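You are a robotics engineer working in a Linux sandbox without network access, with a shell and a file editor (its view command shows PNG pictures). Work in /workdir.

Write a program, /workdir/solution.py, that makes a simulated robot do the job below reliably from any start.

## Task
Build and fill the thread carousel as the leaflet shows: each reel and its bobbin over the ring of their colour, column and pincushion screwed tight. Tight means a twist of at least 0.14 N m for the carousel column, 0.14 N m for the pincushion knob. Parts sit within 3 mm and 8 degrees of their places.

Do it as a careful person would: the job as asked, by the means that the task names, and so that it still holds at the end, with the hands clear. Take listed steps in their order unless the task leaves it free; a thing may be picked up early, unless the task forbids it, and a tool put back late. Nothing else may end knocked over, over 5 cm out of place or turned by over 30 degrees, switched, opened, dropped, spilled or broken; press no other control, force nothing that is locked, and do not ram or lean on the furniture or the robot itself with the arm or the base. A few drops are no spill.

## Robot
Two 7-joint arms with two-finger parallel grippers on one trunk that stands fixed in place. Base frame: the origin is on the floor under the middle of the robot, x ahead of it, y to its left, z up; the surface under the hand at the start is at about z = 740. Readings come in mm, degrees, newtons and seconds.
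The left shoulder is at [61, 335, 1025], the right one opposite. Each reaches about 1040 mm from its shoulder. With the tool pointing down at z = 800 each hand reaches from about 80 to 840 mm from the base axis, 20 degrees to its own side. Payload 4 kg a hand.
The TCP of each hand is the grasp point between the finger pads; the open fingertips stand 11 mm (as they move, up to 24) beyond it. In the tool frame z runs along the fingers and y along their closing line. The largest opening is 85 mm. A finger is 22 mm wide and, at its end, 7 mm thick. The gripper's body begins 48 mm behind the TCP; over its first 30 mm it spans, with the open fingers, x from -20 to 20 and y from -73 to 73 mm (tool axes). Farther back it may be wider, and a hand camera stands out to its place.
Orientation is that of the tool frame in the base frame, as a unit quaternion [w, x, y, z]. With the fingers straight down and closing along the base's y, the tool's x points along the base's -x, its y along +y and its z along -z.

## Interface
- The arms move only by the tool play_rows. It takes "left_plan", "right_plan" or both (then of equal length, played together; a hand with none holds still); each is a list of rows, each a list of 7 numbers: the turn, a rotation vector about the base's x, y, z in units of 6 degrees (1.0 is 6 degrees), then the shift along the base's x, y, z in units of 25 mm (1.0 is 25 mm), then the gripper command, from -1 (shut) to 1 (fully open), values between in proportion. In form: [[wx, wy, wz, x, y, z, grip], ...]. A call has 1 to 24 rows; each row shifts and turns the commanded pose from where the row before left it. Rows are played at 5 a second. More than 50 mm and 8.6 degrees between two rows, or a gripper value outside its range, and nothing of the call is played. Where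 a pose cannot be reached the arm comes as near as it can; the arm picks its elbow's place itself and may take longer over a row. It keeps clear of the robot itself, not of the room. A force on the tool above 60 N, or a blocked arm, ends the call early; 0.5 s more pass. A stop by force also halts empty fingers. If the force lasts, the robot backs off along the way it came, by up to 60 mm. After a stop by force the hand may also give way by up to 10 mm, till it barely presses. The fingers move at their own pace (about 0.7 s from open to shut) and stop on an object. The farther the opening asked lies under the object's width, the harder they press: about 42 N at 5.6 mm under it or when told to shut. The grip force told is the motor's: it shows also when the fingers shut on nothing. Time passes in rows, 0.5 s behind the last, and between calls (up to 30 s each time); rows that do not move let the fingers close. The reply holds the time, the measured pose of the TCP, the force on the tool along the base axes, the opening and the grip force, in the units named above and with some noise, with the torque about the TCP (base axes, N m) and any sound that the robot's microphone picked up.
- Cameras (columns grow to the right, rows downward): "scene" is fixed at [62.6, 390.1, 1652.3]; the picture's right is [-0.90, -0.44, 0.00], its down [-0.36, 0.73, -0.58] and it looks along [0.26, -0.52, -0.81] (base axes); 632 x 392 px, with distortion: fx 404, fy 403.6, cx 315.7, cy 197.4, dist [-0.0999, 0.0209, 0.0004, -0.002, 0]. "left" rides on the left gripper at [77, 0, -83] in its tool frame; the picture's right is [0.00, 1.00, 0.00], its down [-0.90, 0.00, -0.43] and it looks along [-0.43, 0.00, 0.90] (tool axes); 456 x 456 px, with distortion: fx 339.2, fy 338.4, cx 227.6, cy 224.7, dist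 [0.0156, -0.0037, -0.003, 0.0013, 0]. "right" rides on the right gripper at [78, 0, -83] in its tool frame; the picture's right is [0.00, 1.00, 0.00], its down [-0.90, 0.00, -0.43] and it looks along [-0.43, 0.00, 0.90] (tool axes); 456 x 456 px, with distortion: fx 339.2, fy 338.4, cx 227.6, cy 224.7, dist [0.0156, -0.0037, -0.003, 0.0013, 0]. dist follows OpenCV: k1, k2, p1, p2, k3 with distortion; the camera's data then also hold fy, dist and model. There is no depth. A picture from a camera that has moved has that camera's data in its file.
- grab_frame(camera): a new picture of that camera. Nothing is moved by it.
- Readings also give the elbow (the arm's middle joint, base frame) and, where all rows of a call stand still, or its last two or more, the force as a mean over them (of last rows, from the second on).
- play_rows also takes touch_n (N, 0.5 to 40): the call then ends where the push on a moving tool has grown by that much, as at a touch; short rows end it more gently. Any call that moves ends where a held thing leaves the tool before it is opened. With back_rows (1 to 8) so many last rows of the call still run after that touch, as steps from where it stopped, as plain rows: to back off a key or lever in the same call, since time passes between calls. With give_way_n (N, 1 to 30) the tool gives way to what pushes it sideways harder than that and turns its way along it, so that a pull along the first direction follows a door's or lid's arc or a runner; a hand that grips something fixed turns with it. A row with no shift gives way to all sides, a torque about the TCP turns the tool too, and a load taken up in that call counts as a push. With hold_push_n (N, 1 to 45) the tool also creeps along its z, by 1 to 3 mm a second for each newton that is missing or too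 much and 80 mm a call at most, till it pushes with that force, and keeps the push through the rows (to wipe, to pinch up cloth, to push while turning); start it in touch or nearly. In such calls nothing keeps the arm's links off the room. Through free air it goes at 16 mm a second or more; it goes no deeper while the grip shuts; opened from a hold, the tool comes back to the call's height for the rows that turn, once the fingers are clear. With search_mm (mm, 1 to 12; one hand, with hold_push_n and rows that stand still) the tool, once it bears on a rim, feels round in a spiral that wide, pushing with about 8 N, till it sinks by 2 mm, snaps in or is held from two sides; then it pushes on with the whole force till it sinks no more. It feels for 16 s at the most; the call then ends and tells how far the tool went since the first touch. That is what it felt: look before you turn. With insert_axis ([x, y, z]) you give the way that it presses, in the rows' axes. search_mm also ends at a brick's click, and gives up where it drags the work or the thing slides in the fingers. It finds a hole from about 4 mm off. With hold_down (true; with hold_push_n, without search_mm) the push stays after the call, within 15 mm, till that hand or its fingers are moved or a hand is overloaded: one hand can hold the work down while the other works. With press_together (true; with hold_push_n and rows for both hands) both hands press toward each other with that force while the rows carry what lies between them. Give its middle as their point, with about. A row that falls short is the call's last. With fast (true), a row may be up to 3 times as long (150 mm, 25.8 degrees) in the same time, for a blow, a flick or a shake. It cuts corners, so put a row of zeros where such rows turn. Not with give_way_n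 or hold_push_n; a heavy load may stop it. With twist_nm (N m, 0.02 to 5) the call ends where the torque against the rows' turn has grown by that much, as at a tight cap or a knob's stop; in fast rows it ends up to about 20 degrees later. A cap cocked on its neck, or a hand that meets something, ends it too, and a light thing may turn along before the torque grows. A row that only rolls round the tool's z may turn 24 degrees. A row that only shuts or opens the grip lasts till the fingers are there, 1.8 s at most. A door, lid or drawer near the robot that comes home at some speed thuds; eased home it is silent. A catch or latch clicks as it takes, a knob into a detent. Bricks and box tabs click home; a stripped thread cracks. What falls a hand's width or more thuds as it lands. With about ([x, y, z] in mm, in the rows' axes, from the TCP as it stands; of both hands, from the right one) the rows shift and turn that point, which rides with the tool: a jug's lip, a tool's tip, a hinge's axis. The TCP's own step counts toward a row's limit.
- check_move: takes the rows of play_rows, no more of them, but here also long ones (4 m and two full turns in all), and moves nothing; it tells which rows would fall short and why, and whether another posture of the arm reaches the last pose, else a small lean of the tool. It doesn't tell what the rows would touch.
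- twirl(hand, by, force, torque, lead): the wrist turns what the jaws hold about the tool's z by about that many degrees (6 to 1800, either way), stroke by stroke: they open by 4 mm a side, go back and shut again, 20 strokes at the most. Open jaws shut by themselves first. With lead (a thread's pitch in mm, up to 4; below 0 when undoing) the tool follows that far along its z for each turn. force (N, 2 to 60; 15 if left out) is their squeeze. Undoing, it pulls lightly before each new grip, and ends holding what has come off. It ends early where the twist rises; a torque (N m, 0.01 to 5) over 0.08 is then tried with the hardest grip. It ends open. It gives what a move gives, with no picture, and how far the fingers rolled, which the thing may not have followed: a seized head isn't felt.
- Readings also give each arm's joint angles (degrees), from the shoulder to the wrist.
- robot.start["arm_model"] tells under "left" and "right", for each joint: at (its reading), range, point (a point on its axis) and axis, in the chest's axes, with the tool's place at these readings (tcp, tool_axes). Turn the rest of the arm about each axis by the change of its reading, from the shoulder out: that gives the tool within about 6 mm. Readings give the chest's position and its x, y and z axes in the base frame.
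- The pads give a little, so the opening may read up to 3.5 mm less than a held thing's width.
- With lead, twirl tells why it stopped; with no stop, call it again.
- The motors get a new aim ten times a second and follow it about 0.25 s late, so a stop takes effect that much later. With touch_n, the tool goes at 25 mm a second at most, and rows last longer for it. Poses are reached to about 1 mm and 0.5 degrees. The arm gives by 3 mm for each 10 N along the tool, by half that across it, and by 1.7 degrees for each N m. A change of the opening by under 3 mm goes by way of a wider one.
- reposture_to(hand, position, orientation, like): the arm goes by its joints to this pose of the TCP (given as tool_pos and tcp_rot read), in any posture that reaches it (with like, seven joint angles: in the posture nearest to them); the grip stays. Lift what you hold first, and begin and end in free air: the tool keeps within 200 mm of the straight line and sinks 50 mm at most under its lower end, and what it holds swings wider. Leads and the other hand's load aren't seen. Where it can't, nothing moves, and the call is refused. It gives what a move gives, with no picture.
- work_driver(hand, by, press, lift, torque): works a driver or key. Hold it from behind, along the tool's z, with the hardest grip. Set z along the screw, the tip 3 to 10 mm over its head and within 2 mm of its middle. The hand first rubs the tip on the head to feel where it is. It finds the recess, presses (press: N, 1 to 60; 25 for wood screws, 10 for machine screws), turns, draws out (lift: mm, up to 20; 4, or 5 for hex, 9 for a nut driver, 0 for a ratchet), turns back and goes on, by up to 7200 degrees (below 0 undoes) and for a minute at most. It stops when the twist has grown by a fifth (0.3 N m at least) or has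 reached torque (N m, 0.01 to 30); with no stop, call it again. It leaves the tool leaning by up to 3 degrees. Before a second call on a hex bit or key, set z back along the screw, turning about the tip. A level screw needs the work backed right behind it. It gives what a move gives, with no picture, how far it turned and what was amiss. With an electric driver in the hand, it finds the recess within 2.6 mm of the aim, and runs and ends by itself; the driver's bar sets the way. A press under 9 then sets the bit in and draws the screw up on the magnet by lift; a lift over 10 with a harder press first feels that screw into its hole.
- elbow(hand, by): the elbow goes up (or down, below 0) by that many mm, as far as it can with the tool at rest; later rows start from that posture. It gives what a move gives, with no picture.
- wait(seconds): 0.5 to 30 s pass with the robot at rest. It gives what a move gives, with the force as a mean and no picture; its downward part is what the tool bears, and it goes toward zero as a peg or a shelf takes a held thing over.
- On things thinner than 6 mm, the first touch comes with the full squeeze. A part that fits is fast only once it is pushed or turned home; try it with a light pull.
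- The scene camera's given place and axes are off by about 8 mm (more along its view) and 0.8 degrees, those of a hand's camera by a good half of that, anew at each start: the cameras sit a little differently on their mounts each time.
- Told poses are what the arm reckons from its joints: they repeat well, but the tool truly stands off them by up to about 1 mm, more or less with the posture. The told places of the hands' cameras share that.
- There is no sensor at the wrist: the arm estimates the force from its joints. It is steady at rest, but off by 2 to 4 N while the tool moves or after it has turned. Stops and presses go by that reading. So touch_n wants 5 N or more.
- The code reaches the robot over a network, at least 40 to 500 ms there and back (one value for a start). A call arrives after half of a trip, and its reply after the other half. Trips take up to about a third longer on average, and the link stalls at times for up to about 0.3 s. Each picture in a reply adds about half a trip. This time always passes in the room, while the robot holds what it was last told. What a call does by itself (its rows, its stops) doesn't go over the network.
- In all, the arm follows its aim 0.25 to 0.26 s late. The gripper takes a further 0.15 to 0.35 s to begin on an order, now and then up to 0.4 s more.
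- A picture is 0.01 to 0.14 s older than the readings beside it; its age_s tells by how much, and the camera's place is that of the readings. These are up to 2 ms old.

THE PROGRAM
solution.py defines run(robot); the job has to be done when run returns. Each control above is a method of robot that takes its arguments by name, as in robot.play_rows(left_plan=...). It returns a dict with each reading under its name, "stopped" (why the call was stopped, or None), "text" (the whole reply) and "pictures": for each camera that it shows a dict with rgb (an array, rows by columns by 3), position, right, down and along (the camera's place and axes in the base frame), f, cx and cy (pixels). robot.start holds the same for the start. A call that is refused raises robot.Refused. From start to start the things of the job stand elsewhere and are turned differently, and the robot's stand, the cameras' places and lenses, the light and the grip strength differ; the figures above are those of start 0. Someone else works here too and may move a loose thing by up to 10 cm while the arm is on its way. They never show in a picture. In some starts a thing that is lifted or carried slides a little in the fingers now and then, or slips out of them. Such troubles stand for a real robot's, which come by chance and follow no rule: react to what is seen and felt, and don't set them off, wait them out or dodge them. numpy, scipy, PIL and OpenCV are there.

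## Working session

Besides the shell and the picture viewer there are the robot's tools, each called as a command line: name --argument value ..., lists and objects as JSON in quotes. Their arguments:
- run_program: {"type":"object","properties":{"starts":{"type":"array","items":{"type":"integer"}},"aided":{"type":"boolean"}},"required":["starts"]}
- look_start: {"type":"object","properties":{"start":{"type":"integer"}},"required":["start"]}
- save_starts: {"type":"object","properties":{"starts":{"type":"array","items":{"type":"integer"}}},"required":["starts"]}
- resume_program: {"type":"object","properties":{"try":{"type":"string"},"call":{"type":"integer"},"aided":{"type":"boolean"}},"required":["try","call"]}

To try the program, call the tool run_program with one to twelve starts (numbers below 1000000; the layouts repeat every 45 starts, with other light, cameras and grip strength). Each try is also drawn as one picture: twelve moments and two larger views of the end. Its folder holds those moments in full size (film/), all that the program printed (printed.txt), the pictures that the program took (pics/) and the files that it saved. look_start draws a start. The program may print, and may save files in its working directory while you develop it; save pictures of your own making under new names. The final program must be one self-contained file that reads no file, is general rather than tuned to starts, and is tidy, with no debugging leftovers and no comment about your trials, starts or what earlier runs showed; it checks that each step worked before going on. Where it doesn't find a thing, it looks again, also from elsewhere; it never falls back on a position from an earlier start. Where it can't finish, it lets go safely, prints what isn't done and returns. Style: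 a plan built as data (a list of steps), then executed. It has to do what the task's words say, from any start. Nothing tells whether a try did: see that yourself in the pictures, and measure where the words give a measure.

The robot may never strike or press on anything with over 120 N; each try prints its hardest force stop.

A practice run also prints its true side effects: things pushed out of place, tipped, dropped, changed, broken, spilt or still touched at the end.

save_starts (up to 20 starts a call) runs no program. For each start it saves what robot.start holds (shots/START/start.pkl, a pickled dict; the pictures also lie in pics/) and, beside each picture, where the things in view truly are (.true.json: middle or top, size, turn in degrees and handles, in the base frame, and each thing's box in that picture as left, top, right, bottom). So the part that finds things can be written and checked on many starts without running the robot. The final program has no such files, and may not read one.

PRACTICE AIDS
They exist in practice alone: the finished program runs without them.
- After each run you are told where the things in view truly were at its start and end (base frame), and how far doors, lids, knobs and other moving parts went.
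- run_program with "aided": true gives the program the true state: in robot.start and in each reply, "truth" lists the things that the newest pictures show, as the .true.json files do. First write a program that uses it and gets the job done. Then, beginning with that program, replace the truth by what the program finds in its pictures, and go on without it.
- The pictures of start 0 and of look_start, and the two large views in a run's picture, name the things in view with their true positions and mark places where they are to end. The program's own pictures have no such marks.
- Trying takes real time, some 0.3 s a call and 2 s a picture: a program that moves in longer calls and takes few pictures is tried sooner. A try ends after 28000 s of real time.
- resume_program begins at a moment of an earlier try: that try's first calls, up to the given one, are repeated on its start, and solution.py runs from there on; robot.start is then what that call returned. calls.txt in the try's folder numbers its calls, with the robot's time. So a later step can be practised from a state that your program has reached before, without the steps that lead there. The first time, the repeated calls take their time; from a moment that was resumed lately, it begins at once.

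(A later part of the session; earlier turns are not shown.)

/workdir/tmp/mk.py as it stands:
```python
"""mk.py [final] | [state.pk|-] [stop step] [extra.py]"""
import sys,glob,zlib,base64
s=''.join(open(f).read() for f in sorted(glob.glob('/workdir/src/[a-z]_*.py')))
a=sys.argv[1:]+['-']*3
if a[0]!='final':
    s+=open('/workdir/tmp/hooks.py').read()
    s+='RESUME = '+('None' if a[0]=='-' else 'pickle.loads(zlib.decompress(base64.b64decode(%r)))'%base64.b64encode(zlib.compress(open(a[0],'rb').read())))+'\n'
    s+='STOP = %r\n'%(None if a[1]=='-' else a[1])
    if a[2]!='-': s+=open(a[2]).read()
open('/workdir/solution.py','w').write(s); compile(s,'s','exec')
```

```bash
cd /workdir && python3 tmp/mk.py && wc -l solution.py src/*.py && cat src/f_job.py
```

```text
  1768 solution.py
   286 src/a_shapes.py
   361 src/b_vision.py
   208 src/c_bench.py
   157 src/d_arm.py
   181 src/e_planner.py
   479 src/f_job.py
  3440 total


# ---------------------------------------------------------------- the job

TWIST = 0.28  # N m, for the column and the knob
PITCH = 1.25
ATTEMPTS = 10


class Step(namedtuple("Step", "kind label base seat entry twist", defaults=[0])):
    """Fit a part to its `base`: its underside ends at `seat`, in the base's frame, and meets it `entry` higher."""

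    @property
    def name(self):
        return f"{self.label} {self.kind}".strip()

    @property
    def home(self):
        """How far over its seat the part may stop and yet be rightly in."""
        return 8.5 if self.twist else 0.7 if self.kind == "peg" else 2.5

    @property
    def colour(self):
        return self.label if SHAPES[self.kind].paint == "own" else None


def make_plan():
    """The leaflet's steps, in their order. The foot stays where it stands."""
    return [Step("washer", "", "foot", 20 * UP, 48),
            Step("large tier", "", "foot", 24.6 * UP, 43.4),
            Step("column", "", "foot", 56 * UP, 12, TWIST),
            *(Step("peg", colour, "large tier", RING_RADIUS * toward(90 * k) + 3.4 * UP, 10.6)
              for k, colour in enumerate(COLOURS)),
            *(Step("reel", colour, f"{colour} peg", 10.6 * UP, 73.4) for colour in COLOURS),
            *(Step("bobbin", colour, f"{colour} peg", 64.6 * UP, 19.4) for colour in COLOURS),
            Step("small tier", "", "column", 73.7 * UP, 44.3),
            Step("knob", "", "small tier", 33 * UP, 11.5, TWIST),
            *(Step("thimble", label, "small tier", (STUD_RADIUS + 0.7) * toward(120 * k) + 8 * UP, 15)
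              for k, label in enumerate(("first", "second", "third")))]


def ready_pose(grasp):
    """The pose over a grasp in which the fingertips are well clear of the thing."""
    thing = grasp.thing
    top = (thing.shape.bodies[0].skin[0] @ thing.R[2]).max() + thing.t[2]
    return grasp.pose + (top + 22 - grasp.pose[2] - 24 * axes_of(grasp.pose)[2, 2]) * RISE


def is_blind(transfer):
    """Whether the held thing, or the fingers, will hide the seat from the camera."""
    return "tier" in transfer.place.thing.kind or norm(transfer.place.pose[3:5]) > 35


class Job:
    def __init__(self, robot):
        self.robot, self.bench = robot, Bench()
        self.arms = [Arm(robot, "right"), Arm(robot, "left")]
        self.troubles = (Mishap, robot.Refused)
        self.rows = [300, 450, 590]
        self.mounted = {}
        self.carousel_in_doubt = False

    # ------------------------------------------------------------ getting about

    @property
    def space(self):
        return Space(self.bench, self.bench.things)

    def travel(self, arm, pose):
        """Bring a hand to a pose through free air, with the other hand out of its way."""
        for other in self.arms:
            if other is not arm:
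                self.park(other)
        way = route(self.space, arm, pose)
        if not arm.can_follow(way):
            arm.refused.append(pose)
            raise Mishap(f"the {arm.hand} arm cannot go to {pose[:3].round()}")
        arm.follow(way)

    def park(self, arm):
        if norm(arm.pose - arm.home) > 20:
            arm.play(route(self.space, arm, arm.home))
            arm.go_home()

    def look_at(self, arm, point, compass, distance):
        self.travel(arm, viewpoint(self.space, arm, point, compass, distance))
        arm.open_wide()
        return arm.look()

    def look_round(self, point, sides, distance):
        """Views of a point from the nearer hand; `sides` count from the way in which that arm reaches out."""
        arm = min(self.arms, key=lambda a: abs(norm((point - SHOULDERS[a.hand])[:2]) - 400))
        return [self.look_at(arm, point, bearing(point - SHOULDERS[arm.hand]) + side, distance) for side in sides]

    # ------------------------------------------------------------ finding things

    def sweep(self, arm, rows):
        """Views from above of the arm's half of the table, with the camera over these rows."""
        views, columns = [], np.sign(arm.home[1]) * np.array([390, 130])
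        arm.open_wide()
        for k, x in enumerate(rows):
            for y in columns[::(-1) ** k]:
                arm.play(line(arm.pose, np.array([x - 65, y, 977, 0, -8, 0]), 42))
                views.append(arm.look())
        return views

    def survey(self):
        """Calibrate the cameras and find all that stands on the table."""
        views = []
        for arm in self.arms:
            arm.go_home()
        for arm in self.arms:
            seen = self.sweep(arm, self.rows[:3])
            arm.camera = calibrate(seen)
            views += [arm.develop(view) for view in seen]
            far = max((patch[:, 0].max() + 40 for patch in teal_patches(views)[:1]), default=0)
            if far > 620:
                self.rows[3:] = [min(far, 780)]
            views += self.sweep(arm, self.rows[3:])
            arm.play(line(arm.pose, arm.home, 42))
        self.bench = read_bench(views)
        self.mounted["foot"] = self.part("foot")
        if self.mounted["foot"] not in self.bench.things:
            self.search(self.mounted["foot"])

    def part(self, kind, colour=None):
        """A loose part of this kind, the nearest to the table's middle. It may yet have to be found."""
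        unseen = Thing(kind, colour, np.eye(3), (450, 0, TABLE))
        loose = [t for t in self.bench.of_kind(kind, colour) if t not in self.mounted.values()]
        return min(loose, key=lambda t: norm(t.t - unseen.t), default=unseen)

    def search(self, thing, step=None):
        """Look for a thing round where it was last known to be, and then all over the table."""
        bench, spot = self.bench, np.r_[thing.middle[:2], TABLE + 15]
        views = self.look_round(spot, (-70, 70), 270)
        found = [thing.at(thing.R, thing.t, 0), *find_loose(bench, thing, views, Plan(views, TABLE + 16, bench.things))]
        if step and best_of(found).score < SURE:
            found += find_fallen(bench, thing, views) + [self.threaded(thing, step, views)]
        if best_of(found).score < 0.72:
            views = []
            for arm in self.arms:
                self.park(arm)
            for arm in self.arms:
                views += self.sweep(arm, self.rows)
                arm.play(line(arm.pose, arm.home, 42))
            found += find_loose(bench, thing, views, Plan(views, TABLE + 16, bench.things))
        if best_of(found).score < SEEN:
            raise Mishap(f"the {thing} is not to be found")
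        thing.take_pose(best_of(found))
        bench.things.append(thing)

    def threaded(self, thing, step, views):
        """The best match for a thing that is on its base: at its seat, or stuck above it."""
        seat, others = self.seat(step), self.bench.besides(thing)
        if thing.kind == "peg":
            return best_lean(seat, seat.t, views, others)
        found = []
        for heights in ([0], np.arange(4, step.entry + 2)):
            trial = best_move(seat, views, others, grid(*[np.arange(-2, 2.1)] * 2, heights), plain=True)
            found.append(refine(best_spin(trial, views, others), views, others, (1, 1, 0.3, 1, 1, 5)))
        return found[1] if found[1].score > found[0].score + 0.1 else found[0]

    def update(self, thing, step, views, span):
        """Correct a thing's pose from close views, the last of which must still show it."""
        others = self.bench.besides(thing)
        slack = ON_LEVEL if abs(wrap(thing.tilt, 90)) < 0.3 else (3, 3, 0.5, 1, 1, 10)
        found = [track(thing, views, others, span, slack)]
        if thing.kind != "peg" or thing.tilt > 20:
            floors = self.bench.floors(thing.middle, thing.shape.radius + 8, thing)
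            found.append(locate(thing, thing.middle, views, others, floors, span, keep=5))
        if norm((thing.t - self.seat(step).t)[:2]) < 20:
            found.append(self.threaded(thing, step, views))
        found = best_of(found)
        if found.score < SEEN or score(found, views[-1:], others) < SEEN - 0.1:
            self.bench.things.remove(thing)
            raise Mishap(f"the {thing} is not where it was")
        thing.take_pose(found)

    @property
    def disc(self):
        """The part by which the carousel's place and turn are best told."""
        return self.mounted.get("large tier", self.mounted["foot"])

    def move_carousel(self, found):
        centre, shift = self.disc.t, (found.t - self.disc.t) * [1, 1, 0]
        spin = turn(turn_of(found.R @ self.disc.R.T) * UP)
        for thing in self.mounted.values():
            R = spin if thing.kind in ("large tier", "peg", "reel", "bobbin") else np.eye(3)
            thing.take_pose(thing.at(R @ thing.R, centre + shift + R @ (thing.t - centre)))

    def follow_carousel(self, views, step):
        """Bring the carousel, and above all the base of this step, up to date; tell whether it is where it was."""
        found = track(self.disc, views, self.bench.besides(self.disc), 8, (4, 4, 0.2, 0.1, 0.1, 5))
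        if found.score > SEEN:
            self.move_carousel(found)
        base = self.mounted[step.base]
        if base.kind in ("foot", "large tier"):
            return found.score > SEEN
        others = self.bench.besides(base)
        upper = (best_lean(base, base.t, views, others) if base.kind == "peg" else
                 track(base, views, others, 3, (1, 1, 0.1, 0.3, 0.3, 8)))
        if upper.score > SEEN - 0.05:
            base.take_pose(upper)
        return (upper if base.kind == "small tier" else found).score > SEEN

    def insist_on_base(self, views, step):
        if not self.follow_carousel(views, step):
            self.carousel_in_doubt = True
            raise Mishap("the carousel is not where it was")

    def find_carousel(self):
        """Find the carousel anew, after it may have been shifted or spun."""
        views, others = self.look_round(self.disc.t, (-60, 60), 320), self.bench.besides(*self.mounted.values())
        found = best_of(best_move(self.disc.at(self.disc.R, self.disc.t + shift), views, others,
                                  level_moves(20, 2), plain=True) for shift in level_moves(120, 40))
        found = refine(best_spin(found, views, others), views, others, (4, 4, 0.2, 0.1, 0.1, 5))
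        if found.score < SEEN - 0.1:
            raise Mishap("the carousel is not to be found")
        self.move_carousel(found)
        if "small tier" in self.mounted:
            tier = self.mounted["small tier"]
            turns = (tier.at(turn(a * UP) @ tier.R, tier.t) for a in range(-60, 60, 4))
            tier.take_pose(best_of(best_move(trial, views, self.bench.besides(tier), level_moves(2, 1))
                                   for trial in turns))
        self.carousel_in_doubt = False

    # ------------------------------------------------------------ planning a step

    def seat(self, step):
        """The step's part as it should sit; the small tier with a stud toward the yellow ring."""
        base = self.mounted[step.base]
        spin = bearing(self.mounted["yellow peg"].t - base.t) if step.kind == "small tier" else 0
        return Thing(step.kind, step.colour, turn(spin * UP), base.t + base.R @ step.seat)

    def over_seat(self, thing, step):
        """How far over its seat a thing stands; infinite unless it is upright and in line with the seat."""
        offset = thing.t - self.seat(step).t
        return offset[2] if norm(offset[:2]) < 3 and thing.tilt < 7 and offset[2] > -4 else np.inf

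    def choose(self, thing, step, arm=None):
        """How to bring a thing straight to its seat, or else to a free spot from where that can be done."""
        arms = {a: 0 if arm in (a, None) else 4 for a in self.arms}
        max_lean = 0 if step.twist else 90 if step.kind == "peg" else 30

        def onward(source, arms):
            return best_transfer(self.bench, arms, source, [self.seat(step)], step.entry + 10, max_lean,
                                 step.kind == "small tier", thing)

        direct = onward(thing, arms)
        if direct and direct.cost < 25:
            return direct, True
        spots = free_spots(self.bench, thing)
        upright = [thing.at(np.eye(3), spot) for spot in spots if step.kind != "peg"]
        goals = [goal for goal in upright if onward(goal, dict.fromkeys(self.arms, 0))]
        staged = goals and best_transfer(self.bench, arms, thing, goals, 30, 74)
        if direct and not (staged and staged.cost < direct.cost):
            return direct, True
        if not staged:
            lying = [pose for spot in spots[:4] for pose in rest_poses(thing, spot, [spot[2]], [90])
                     if abs(pose.axis[1]) > 0.95]
            staged = best_transfer(self.bench, arms, thing, lying, 30, 180)
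        if not staged:
            raise Mishap(f"there is no way to take the {thing}")
        return staged, False

    def size_up(self, thing, step):
        """Look closely at a thing, till a hand stands ready over it with a way to take it that still holds."""
        transfer, direct = self.choose(thing, step)
        arm, views = None, []
        for _ in range(5):
            if transfer.arm is not arm:
                arm, compass = transfer.arm, transfer.pick.pose[5]
                if direct and is_blind(transfer):
                    mouth = self.seat(step).t + step.entry * UP
                    self.insist_on_base([self.look_at(arm, mouth, transfer.place.pose[5] + side, 160)
                                         for side in (60, 0)], step)
                compass += 70 if compass < bearing(thing.t - SHOULDERS[arm.hand]) else -70
                views = [self.look_at(arm, thing.middle, compass, 150 + thing.size)]
            else:
                self.travel(arm, ready_pose(transfer.pick))
                views.append(arm.look())
            self.update(thing, step, views[-3:], 14 if len(views) == 1 else 5)
            transfer, direct = self.choose(thing, step, arm)
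            if len(views) > 1 and transfer.arm is arm and norm(ready_pose(transfer.pick) - arm.pose) < 25:
                break
        return transfer, direct

    # ------------------------------------------------------------ handling things

    def grip(self, thing, transfer):
        arm, grasp = transfer.arm, transfer.pick
        width, ready = thing.shape.grip[0], ready_pose(grasp)
        if norm(ready - arm.pose) > 25:
            self.travel(arm, ready)
        arm.set_fingers(width + PLAY)
        arm.source = grasp
        arm.follow(line(arm.pose, ready - 14 * RISE, 8))
        if arm.feel_toward(grasp.pose, 7) and arm.t[2] - grasp.pose[2] > 2:
            raise Mishap(f"the fingers met something on the way to the {thing}")
        arm.set_fingers(width - (6 if thing.kind == "thimble" else 14))
        if not arm.holds(thing):
            raise Mishap(f"the fingers missed the {thing}")
        load = grasp.thing.seen_from(arm.R, arm.t)
        arm.load = load.about_middle(aligning(load.axis, load.axis * [1, 0, 1]) @ load.R, load.middle * [1, 0, 1])
        self.bench.things.remove(thing)

    def take_aim(self, transfer, step):
        """Hover over the seat; look at the held thing and, from two sides, at what it goes onto."""
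        arm, seat, radius = transfer.arm, transfer.place.thing.t, transfer.place.thing.shape.radius
        blind = is_blind(transfer)
        hover = transfer.place.pose + (step.entry + 15 + (0 if blind else radius * 130 / (77 - radius))) * RISE
        turns = turn(np.array([[55], [-55], [35], [-35]]) * UP)
        aside = pose_of(turns @ axes_of(hover), seat + turns @ (hover[:3] - seat), arm.hand)
        costs = strain(aside, arm.hand) + shunned(arm, aside) + (aside[:, 5] - hover[5]) ** 2 / 1e4 + [0, 0, 1, 1]
        views = []
        for pose in [hover] if blind or costs.min() > 4 else [aside[costs.argmin()], hover]:
            self.travel(arm, within_reach(pose[None], arm.hand)[0])
            views.append(arm.look())
        arm.check_load(views)
        for view in views:
            view.load = arm.load.placed_by(view.tool_R, view.tool_t)
        if not blind:
            self.insist_on_base(views, step)

    def insert(self, arm, step):
        """Lower the held thing onto its base, feeling for the hole if need be; tell whether it went on."""
        base = self.mounted[step.base]
        seat, mouth = self.seat(step).t, base.t + base.R @ (step.seat + step.entry * UP)
        arm.follow(line(arm.pose, arm.pose_for(UP, mouth + 6 * UP), 10))
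        arm.feel_toward(arm.pose_for(UP, seat - 3 * UP), 6)
        for feeling in ({}, {"search_mm": 4}):
            if arm.carried.t[2] - seat[2] > step.home:
                arm.press(np.tile(arm.pose, (10, 1)), 8, **feeling)
        return arm.carried.t[2] - seat[2] < np.clip(step.entry - 10, step.home, 15)

    def catch_thread(self, arm):
        """Give the held thing its first turn, pressing; tell whether it then stands a light pull."""
        arm.press(np.tile(arm.pose, (4, 1)), 5)
        arm.press(line(arm.pose, arm.pose - 80 * ROLL, 5, 10), 5)
        height = arm.t[2]
        arm.play(line(arm.pose, arm.pose + 7 * RISE, 1.5), touch_n=14)
        if arm.t[2] > height + 1.5:
            return False
        arm.press(np.tile(arm.pose, (4, 1)), 2)
        return True

    def fit(self, transfer, step):
        arm = transfer.arm
        for _ in range(3):
            self.take_aim(transfer, step)
            if self.insert(arm, step) and (not step.twist or self.catch_thread(arm)):
                return
        raise Mishap(f"the {step.name} does not go on")

    def screw(self, arm, step):
        """Screw the held thing down; tell whether it stood up to the twist, also when tried once more."""
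        for _ in range(7):
            reply = arm.read(self.robot.twirl(hand=arm.hand, by=1800, force=25, torque=step.twist, lead=PITCH))
            if "torque asked for" in (reply["stopped"] or "") and abs(reply["fingers rolled"]) < 30:
                return True
            if arm.gap < arm.load.shape.grip[0] - 8:
                raise Mishap(f"the {step.name} came off")
        return False

    def set_down(self, transfer):
        arm, goal = transfer.arm, transfer.place.thing
        self.travel(arm, transfer.place.pose + 30 * RISE)
        arm.check_load([arm.look()])
        arm.follow(line(arm.pose, arm.pose_for(goal.axis, goal.t + 10 * UP), 8))
        arm.feel_toward(arm.pose_for(goal.axis, goal.t - 4 * UP), 5)

    def let_go(self, arm, thing):
        thing.take_pose(arm.carried)
        self.bench.things.append(thing)
        arm.load = arm.source = None
        arm.set_fingers(thing.shape.grip[0] + PLAY)
        arm.play(within_reach(line(arm.pose, ready_pose(Grasp(0, arm.pose, thing)), 10), arm.hand))

    def is_seated(self, arm, thing, step):
        """Look whether a thing sits where it should."""
        views = [arm.look()]
        self.follow_carousel(views, step)
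        found = self.threaded(thing, step, views)
        thing.take_pose(found)
        self.carousel_in_doubt = found.score < SEEN
        return found.score > SEEN and self.over_seat(found, step) < 2.5

    def recover(self, thing):
        """Put back what a hand still holds, and take the hands away."""
        for arm in self.arms:
            if arm.source:
                arm.set_fingers(arm.opening)
                if arm.load and arm.holds(thing):
                    self.put_back(arm, thing)
                else:
                    if arm.load:
                        thing.take_pose(arm.carried)
                    arm.load = arm.source = None
                    arm.set_fingers(max(arm.gap, thing.shape.grip[0]) + PLAY)
                    arm.play(within_reach(line(arm.pose, arm.pose + 40 * RISE, 10), arm.hand))
            self.park(arm)

    def put_back(self, arm, thing):
        try:
            self.travel(arm, ready_pose(arm.source))
            goal = arm.source.pose - 3 * RISE
        except self.troubles:
            goal = arm.pose + (TABLE - arm.t[2]) * RISE
        if not arm.holds(thing):
            raise Mishap(f"the {thing} slipped out of the fingers")
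        arm.feel_toward(goal, 6)
        self.let_go(arm, thing)

    # ------------------------------------------------------------ the steps

    def attempt(self, thing, step):
        """Bring a thing one move nearer to its seat; tell whether it sits there now."""
        if self.carousel_in_doubt:
            self.find_carousel()
        if thing not in self.bench.things:
            self.search(thing, step)
        transfer, direct = self.size_up(thing, step)
        arm, height = transfer.arm, self.over_seat(thing, step)
        if height < 2.5 and not step.twist:
            return True
        self.grip(thing, transfer)
        if not (step.twist and height < 8):
            if arm.feel_toward(arm.pose + 20 * RISE, 14):
                raise Mishap(f"the {thing} does not come up")
            if not direct:
                self.set_down(transfer)
                self.let_go(arm, thing)
                return False
            self.fit(transfer, step)
        tight = not step.twist or self.screw(arm, step)
        self.let_go(arm, thing)
        return self.is_seated(arm, thing, step) and tight

    def carry_out(self, step, thing):
        troubled = False
        for _ in range(ATTEMPTS):
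            try:
                if troubled:
                    self.recover(thing)
                troubled = False
                if self.attempt(thing, step):
                    self.mounted[step.name] = thing
                    return
            except self.troubles as trouble:
                print(f"{step.name}: {trouble}")
                troubled = True
        self.recover(thing)
        raise Mishap(f"the {step.name} could not be fitted")

    def review(self, plan):
        """Look the carousel over; return the steps, with their things, whose parts do not show in their places."""
        views = self.look_round(self.disc.t + 80 * UP, (-100, 0, 100), 260)
        self.follow_carousel(views, plan[-1])
        outer = [(step, self.mounted[step.name]) for step in plan if step.kind in ("reel", "bobbin", "thimble")]
        return [(step, thing) for step, thing in outer
                if best_move(thing, views, self.bench.besides(thing), level_moves(2, 1)).score < SEEN]


def run(robot):
    job, plan = Job(robot), make_plan()
    try:
        job.survey()
        for step in plan:
            job.carry_out(step, job.part(step.kind, step.colour))
        for step, thing in job.review(plan):
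            del job.mounted[step.name]
            job.carry_out(step, thing)
    except job.troubles as trouble:
        print(f"Stopped: {trouble}.")
    for arm in job.arms:
        with contextlib.suppress(*job.troubles):
            job.park(arm)
    missing = [step.name for step in plan if step.name not in job.mounted]
    print("Not done: " + ", ".join(missing) if missing else "The carousel is built and filled.")
```

```bash
cd /workdir && cat src/d_arm.py src/e_planner.py
```

```text
# ---------------------------------------------------------------- the arms
# A pose is six numbers: the TCP's place, the tool's lean from straight down (a turn about the base's
# x and y), and the compass direction in which its camera stands out.

SHOULDERS = {"left": np.array([61.0, 335, 1025]), "right": np.array([61.0, -335, 1025])}
UPPER_ARM, FOREARM, HAND = 420.8, 314.4, 309.0
SHORTEST, LONGEST = 250.0, 724.0  # from the shoulder to the wrist
DOWN = np.diag([1.0, -1, -1])
RISE = np.array([0, 0, 1.0, 0, 0, 0])
ROLL = np.array([0, 0, 0, 0, 0, 1.0])
WIDE = 85.0


def axes_of(poses):
    return turn(poses[..., 3:] * [1, 1, 0]) @ turn(poses[..., 3:] * UP) @ DOWN


def pose_of(R, t, hand):
    back = -R[..., 2]
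    lean = unit(np.cross(UP, back)) * angle_between(back, UP)[..., None]
    heading = bearing(t + HAND * back - SHOULDERS[hand])
    compass = heading + wrap(bearing((turn(-lean) @ R)[..., 0]) - heading)
    return np.concatenate([t, lean[..., :2], compass[..., None]], -1)


def strain(poses, hand):
    """A cost that grows as the joints come near their ends, with the elbow up; infinite beyond them."""
    _, y, z = np.moveaxis(axes_of(poses), -1, 0)
    wrist = poses[..., :3] - HAND * z - SHOULDERS[hand]
    span, out, hinge = norm(wrist), unit(wrist), unit(np.cross(UP, wrist))
    along = np.minimum((UPPER_ARM ** 2 - FOREARM ** 2 + span ** 2) / (2 * span), UPPER_ARM)[..., None]
    forearm = wrist - along * out - np.sqrt(UPPER_ARM ** 2 - along ** 2) * np.cross(out, hinge)
    knuckle, bend = unit(np.cross(forearm, z)), angle_between(forearm, z)
    swing = poses[..., 5] - bearing(wrist)
    roll = np.degrees(np.arctan2((np.cross(knuckle, y) * z).sum(-1), -(knuckle * y).sum(-1)))
    roll = np.maximum(abs(swing + wrap(roll - swing)), abs(swing))
    near = np.array([ramp(span, 685, LONGEST), ramp(span, 290, SHORTEST), ramp(bend, 98, 113), ramp(bend, 24, 10),
                     ramp(angle_between(hinge, knuckle), 70, 120), ramp(roll, 115, 160)])
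    return np.where(near.max(0) < 1, 3 * (near ** 2).sum(0) + (roll / 160) ** 2, np.inf)


def within_reach(poses, hand):
    """The poses, shifted toward or away from the shoulder as far as the arm's length asks."""
    wrist = poses[:, :3] - HAND * axes_of(poses)[..., 2] - SHOULDERS[hand]
    wanted = np.sqrt(np.maximum(np.clip(norm(wrist), SHORTEST, LONGEST) ** 2 - wrist[:, 2] ** 2, 1))
    return poses + np.pad(unit(wrist[:, :2]) * wanted[:, None] - wrist[:, :2], ((0, 0), (0, 4)))


def line(start, goal, step, swing=7.5):
    """Poses on a straight way, the start left out."""
    change = goal - start
    count = int(max(norm(change[:3]) / step, (norm(change[3:5]) + abs(change[5])) / swing)) + 1
    return np.linspace(start, goal, count + 1)[1:]


class Arm:
    """One arm with its gripper and camera.

    `load` is the thing that it holds, in tool axes, and `source` the grasp by which it takes it.
    """

    def __init__(self, robot, hand):
        self.robot, self.hand = robot, hand
        self.home = np.array([330, 1.5 * SHOULDERS[hand][1], 1040, 0, 0, 0])
        self.opening, self.load, self.source, self.camera = WIDE, None, None, None
        self.refused = []
        self.read(robot.start)

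    def read(self, reply):
        self.R = Rotation.from_quat(np.roll(reply[f"{self.hand}_tcp_rot"], -1)).as_matrix()
        self.t = np.array(reply[f"{self.hand}_tool_pos"], float)
        self.pose = pose_of(self.R, self.t, self.hand)
        self.gap, self.squeeze = reply[f"{self.hand}_finger_gap"], reply[f"{self.hand}_grasp_force"]
        return reply

    @property
    def carried(self):
        return self.load.placed_by(self.R, self.t)

    def holds(self, thing):
        return abs(self.gap - thing.shape.grip[0] + 1) < 4 and self.squeeze > 4

    def pose_for(self, axis, underside):
        """The pose that brings the held thing's underside to a point, with its axis as given."""
        R = aligning(self.carried.axis, axis) @ self.R
        return pose_of(R, underside - R @ self.load.t, self.hand)

    def rows(self, way):
        poses = np.vstack([self.pose, way])
        R = axes_of(poses)
        grip = np.full(len(way), np.clip(2 * self.opening / WIDE - 1, -1, 1))
        return np.c_[turn_of(R[1:] @ R[:-1].transpose(0, 2, 1)) / 6, np.diff(poses[:, :3], axis=0) / 25, grip].tolist()

    def can_follow(self, way):
        some = np.unique(np.linspace(len(way) - 1, 0, 16).astype(int))
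        return "fall short" not in self.robot.check_move(**{f"{self.hand}_plan": self.rows(way[some])})["text"]

    def play(self, way, **options):
        """Follow the poses; tell why the arm stopped, if it did."""
        for first in range(0, len(way), 24):
            reply = self.read(self.robot.play_rows(**{f"{self.hand}_plan": self.rows(way[first:first + 24])},
                                                   **options))
            if self.load and not self.holds(self.load):
                raise Mishap(f"the {self.load} slipped out of the fingers")
            if reply["stopped"]:
                return reply["stopped"]
        return None

    def follow(self, way):
        stopped = self.play(way)
        if stopped or norm(self.t - way[-1, :3]) > 6 or norm(self.pose[3:] - way[-1, 3:]) > 4:
            self.refused.append(way[-1])
            raise Mishap(f"the {self.hand} hand did not get where it should")

    def feel_toward(self, goal, force):
        """Go gently toward a pose; tell whether something was touched on the way."""
        return bool(self.play(line(self.pose, goal, 5), touch_n=force))

    def press(self, way, force, **options):
        self.play(way, hold_push_n=force, insert_axis=[0, 0, -1], **options)

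    def set_fingers(self, opening):
        self.opening = float(np.clip(opening, 0, WIDE))
        self.read(self.robot.play_rows(**{f"{self.hand}_plan": self.rows(self.pose[None])}))

    def open_wide(self):
        if self.opening < WIDE:
            self.set_fingers(WIDE)

    def go_home(self):
        """Take the plain posture, elbow up, clear of the work."""
        self.read(self.robot.reposture_to(hand=self.hand, position=self.home[:3].tolist(), orientation=[0, 1, 0, 0],
                                          like=[0, 25, -20, 85, 10, 72, -20]))

    def look(self):
        view = View(self.robot.grab_frame(camera=self.hand)["pictures"][self.hand], self.t, self.gap)
        return self.develop(view) if self.camera else view

    def develop(self, view):
        error, white = self.camera
        view.mount(error)
        view.read_colours(white)
        return view

    def check_load(self, views):
        """See how the thing sits in the fingers: as it was taken, or slid and swung between the pads."""
        views, pads = [view.from_tool() for view in views], 12 * UP
        firm = refine(self.load, views, (), (0.8, 0.5, 0.4, 0.4, 0.8, 3), reaches=(2, 1.5))
        moves = grid(np.arange(-9, 10), [0], np.arange(-8, 15))
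        swung = (self.load.seen_from(np.eye(3), pads).placed_by(turn([0, a, 0]), pads) for a in range(-24, 25, 3))
        slid = refine(best_of(best_move(trial, views, (), moves) for trial in swung), views, (),
                      (3, 0.5, 3, 0.4, 5, 3))
        found = slid if slid.score > firm.score + 0.05 else firm
        if found.score > SEEN:
            self.load = found


# ---------------------------------------------------------------- ways to hold things and to get about

PLAY = 8.0  # by how much the fingers open beyond a thing's width
SPINS = np.arange(0, 360, 15.0)
LEANS = (0, 7, 14, 22, 30, 40, 50, 58, 66, 74, 90, 115, 125, 180)
BODY = np.array([[(30, -13, -114), (98, 13, -90)], [(62, -13, -90), (98, 13, -83)],
                 [(-56, -25, -118), (-31, 25, -82)], [(35, -45, -165), (80, 45, -135)]])
Hold = namedtuple("Hold", "cost lean R t")  # the tool's pose in the frame of the thing that it holds
Grasp = namedtuple("Grasp", "cost pose thing")
Transfer = namedtuple("Transfer", "cost arm pick place")


@functools.lru_cache(None)
def hand_points(gap):
    """Points on the hand and the wrist, in tool axes, and the room that each wants to spare."""
    sets = []
    for (low, high), spare in zip([*gripper_boxes(gap), *BODY], [0, 0, 1, 1, 3] * 2 + [3] + [4] * len(BODY)):
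        points = grid(*(np.linspace(a, b, int((b - a) / (5 + 2.5 * spare)) + 2) for a, b in zip(low, high)))
        sets.append((points[((points == low) | (points == high)).any(1)], spare))
    angle, back = grid(np.arange(0, 360, 30), np.arange(100, 370, 18)).T
    sets.append((np.where(back < 250, 38, 46)[:, None] * toward(angle) - back[:, None] * UP, 6))
    return np.vstack([p for p, _ in sets]), np.concatenate([np.full(len(p), spare) for p, spare in sets])


class Space:
    """The room among the things on the bench. Those in `under` may be grazed, like the table."""

    def __init__(self, bench, things, under=()):
        self.bench, self.under = bench, [*bench.mats, *under]
        self.things = [t for t in things if t not in under]
        self.middles = np.array([t.middle for t in self.things])
        self.reaches = np.array([t.size + 25 for t in self.things])

    def above_ground(self, points):
        return min(points[:, 2].min() - TABLE, *(t.distance(points).min() for t in self.under))

    def room(self, points, spare):
        over_mounds = (points[:, 2] - self.bench.mounds[cell_of(points)]) / 1.8
        least = (np.minimum(self.bench.before_leaflet(points) - 5, over_mounds) - spare).min()
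        near = cdist(self.middles, points) < self.reaches[:, None]
        for i in np.flatnonzero(near.any(1)):
            least = min(least, (self.things[i].distance(points[near[i]]) - spare[near[i]]).min())
        return least

    def clear(self, poses, cloud, margin):
        placed = (cloud[0] @ R.T + pose[:3] for R, pose in zip(axes_of(poses), poses))
        return all(self.room(points, cloud[1]) > margin and self.above_ground(points) > margin for points in placed)

    def crowding(self, pose, thing):
        """A cost for how close the hand comes to other things as it sinks onto this one."""
        width = thing.shape.grip[0]
        points, spare = hand_points(width + PLAY)
        points = (points + (fingertips(width) - fingertips(width + PLAY)) * UP) @ axes_of(pose).T + pose[:3]
        if self.above_ground(points) < 0.5 or thing.distance(points).min() < 0.5:
            return np.inf
        room = min(self.room(points + rise * UP, spare) for rise in (0, 22, 45))
        return np.inf if room < -3 else max(8 - room, 0) ** 2 / 12 + 4 * max(1.5 - room, 0)


def space_round(bench, thing, without):
    others = bench.besides(without)
    skin = thing.shape.bodies[0].skin[0] @ thing.R.T + thing.t
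    beneath = skin[skin[:, 2] < skin[:, 2].min() + 1.5] - 3 * UP
    return Space(bench, others, [t for t in others if t.distance(beneath).min() < -0.7])


@functools.lru_cache(None)
def ways_to_hold(kind):
    """The ways for the pads to lie along a thing's axis, the surest first."""
    shape = SHAPES[kind]
    width, low, high = shape.grip
    tip, stretch, found = fingertips(width), np.linspace(low, high, 60)[:, None] * UP, []
    heights = np.linspace(low + 3.7, high - 0.7, int(np.clip((high - low) / 3, 1, 7)))
    for lean in sorted({sign * lean for lean in LEANS for sign in (1, -1)} - {-180}):
        R = turn([0, lean, 0]) @ DOWN
        insets = (2.7,) if abs(wrap(lean, 180)) < 35 else (2.3, 7, 12)
        for height, inset, aside in itertools.product(heights, insets, (0, -4, 4, -7.5, 7.5)):
            t = height * UP - R @ (aside, 0, tip - inset)
            x, _, z = ((stretch - t) @ R).T
            touched = (abs(x) < 10) & (z < tip) & (z > tip - 32)
            share = touched.mean() * (high - low) / min(high - low, 24)
            if share > 0.2 and shape.bodies[0].distance(hand_points(width + 6)[0] @ R.T + t).min() > 0.5:
                cost = 6 * max(1 - share, 0) ** 2 + (x[touched].mean() / 7) ** 2 + min(abs(lean) / 18, 3) ** 2
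                found.append(Hold(cost + 0.01 * (high - height), abs(lean), R, t))
    return sorted(found, key=lambda hold: hold.cost)


def shunned(arm, poses):
    """A cost for poses like those that the arm could not take."""
    return sum(15 * ((norm(poses[:, :2] - pose[:2]) < 40) & (norm(poses[:, 3:] - pose[3:]) < 20))
               for pose in arm.refused)


def best_grasp(arm, choices, hold, spins, rise, bound):
    """The cheapest pose with this hold on one of the choices, each a thing with the space round it."""
    best = Grasp(bound, None, None)
    for thing, space in choices:
        frames = thing.R @ turn(spins[:, None] * UP)
        R, t = frames @ hold.R, thing.t + frames @ hold.t
        tips = t + R[..., 2] * fingertips(thing.shape.grip[0])
        low = tips[:, 2] - abs(R[:, 2, :2]) @ (11, thing.shape.grip[0] / 2 + 10)
        possible = (R[:, 2, 2] < (0.02 if thing.kind == "peg" else -0.26)) & (low > TABLE)
        if not possible.any():
            continue
        poses = pose_of(R[possible], t[possible], arm.hand)
        costs = np.maximum(strain(poses, arm.hand), strain(poses + rise * RISE, arm.hand)) + shunned(arm, poses)
        costs += (norm(poses[:, 3:5]) / 40) ** 2 + np.minimum(norm(poses[:, 3:] - arm.pose[3:]), 60) / 150
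        for cost, pose in sorted(zip(costs, poses), key=lambda option: option[0]):
            if cost >= best.cost:
                break
            best = min(best, Grasp(cost + space.crowding(pose, thing), pose, thing), key=lambda g: g.cost)
    return best


def best_transfer(bench, arms, thing, goals, rise, max_lean, keep_spin=False, in_place_of=None):
    """The cheapest way to take a thing and bring it to one of the goals. `arms` maps each arm to a cost."""
    ends = [thing, thing.about_middle(thing.R @ DOWN, thing.middle)] if thing.shape.reversible else [thing]
    sources = [(end, space_round(bench, end, in_place_of or thing)) for end in ends]
    targets = [(goal, space_round(bench, goal, in_place_of or thing)) for goal in goals]
    level = bearing(np.cross(UP, thing.axis) @ thing.R if thing.tilt > 4 else thing.R[0])
    steps = int(thing.shape.period // 15) if keep_spin else 1
    best = Transfer(60, None, None, None)
    for hold, arm, first in itertools.product(ways_to_hold(thing.kind), arms, range(steps)):
        left = best.cost - hold.cost - arms[arm]
        if left > 0 and hold.lean <= max_lean:
            spins = SPINS[first::steps] + level
            picks = [best_grasp(arm, [source], hold, sign * spins, 50, left) for source, sign in zip(sources, (1, -1))]
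            pick = min(picks, key=lambda grasp: grasp.cost)
            if pick.thing:
                place = best_grasp(arm, targets, hold, spins if keep_spin else SPINS, rise, left - pick.cost)
                if place.thing:
                    best = Transfer(hold.cost + arms[arm] + pick.cost + place.cost, arm, pick, place)
    return best if best.arm else None


def free_spots(bench, thing):
    """Places on flat ground, on and between the mats, with the most room round them."""
    corners = np.vstack([mat.t + grid([-110, 110], [-90, 90], [0]) @ mat.R.T for mat in bench.mats])
    spots = grid(*(np.arange(a, b, 20) for a, b in zip(corners.min(0)[:2], corners.max(0)[:2])), [TABLE + 15])
    spots = spots[[len(bench.floors(spot, thing.size + 20)) == 1 for spot in spots]]
    room = np.min([t.distance(spots) for t in bench.besides(thing)] + [TABLE - bench.mounds[cell_of(spots)]], 0)
    worth = np.where(room > thing.size + 25, np.minimum(room, 130) - 0.15 * norm(spots - (430, 0, TABLE)), -np.inf)
    chosen = []
    while len(chosen) < 7 and worth.max() > -np.inf:
        chosen.append(spots[worth.argmax()])
        worth[norm(spots - chosen[-1]) < 80] = -np.inf
    return [np.r_[spot[:2], bench.floors(spot, 1)[0]] for spot in chosen]


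def viewpoint(space, arm, point, compass, distance):
    """A pose that aims the camera at a point, from about that side and that distance."""
    way = bearing(point - SHOULDERS[arm.hand])
    lean, heading, extra = grid([0, 12, 25, 38, -12, -25], SPINS + compass, [0, 35, 70]).T
    R = turn(-lean[:, None] * toward(way + 90)) @ turn(heading[:, None] * UP) @ DOWN
    eyes = point - (R @ CAMERA_AXES[:, 2]) * (distance + extra)[:, None]
    poses = pose_of(R, eyes - R @ CAMERA_PLACE, arm.hand)
    costs = strain(poses, arm.hand) + shunned(arm, poses) + abs(wrap(heading - compass)) / 25 + abs(lean) / 15
    costs += extra / 30 + 10 * (angle_between(eyes - point, UP) > 45)
    for i in np.argsort(costs)[:np.isfinite(costs).sum()]:
        if space.clear(poses[i:i + 1], hand_points(WIDE), 15):
            return poses[i]
    raise Mishap(f"the {arm.hand} camera cannot be brought over {point[:2].round()}")


def route(space, arm, goal):
    """The lowest way to a pose that has room to spare: straight there, or else up, across and down."""
    points, spare = hand_points(round(arm.opening))
    if arm.load:
        skin = np.vstack([body.skin[0] for body in arm.load.shape.bodies]) @ arm.load.R.T + arm.load.t
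        points, spare = np.vstack([points, skin]), np.r_[spare, np.zeros(len(skin))]
    start, step = arm.pose, 30 if arm.load else 42
    heights = np.arange(max(start[2], goal[2]), 1100, 15)
    for over, onto in [(start, goal)] + [(np.r_[start[:2], z, start[3:]], np.r_[goal[:2], z, goal[3:]])
                                         for z in heights]:
        if space.clear(within_reach(np.vstack([over, line(over, onto, 15)]), arm.hand), (points, spare), 14):
            legs = [line(a, b, step) for a, b in ((start, over), (over, onto), (onto, goal)) if norm(a - b) > 0.01]
            return np.vstack([within_reach(np.vstack([start, *legs]), arm.hand)[1:-1], goal])
    arm.refused.append(goal)
    raise Mishap(f"there is no clear way for the {arm.hand} hand")
```

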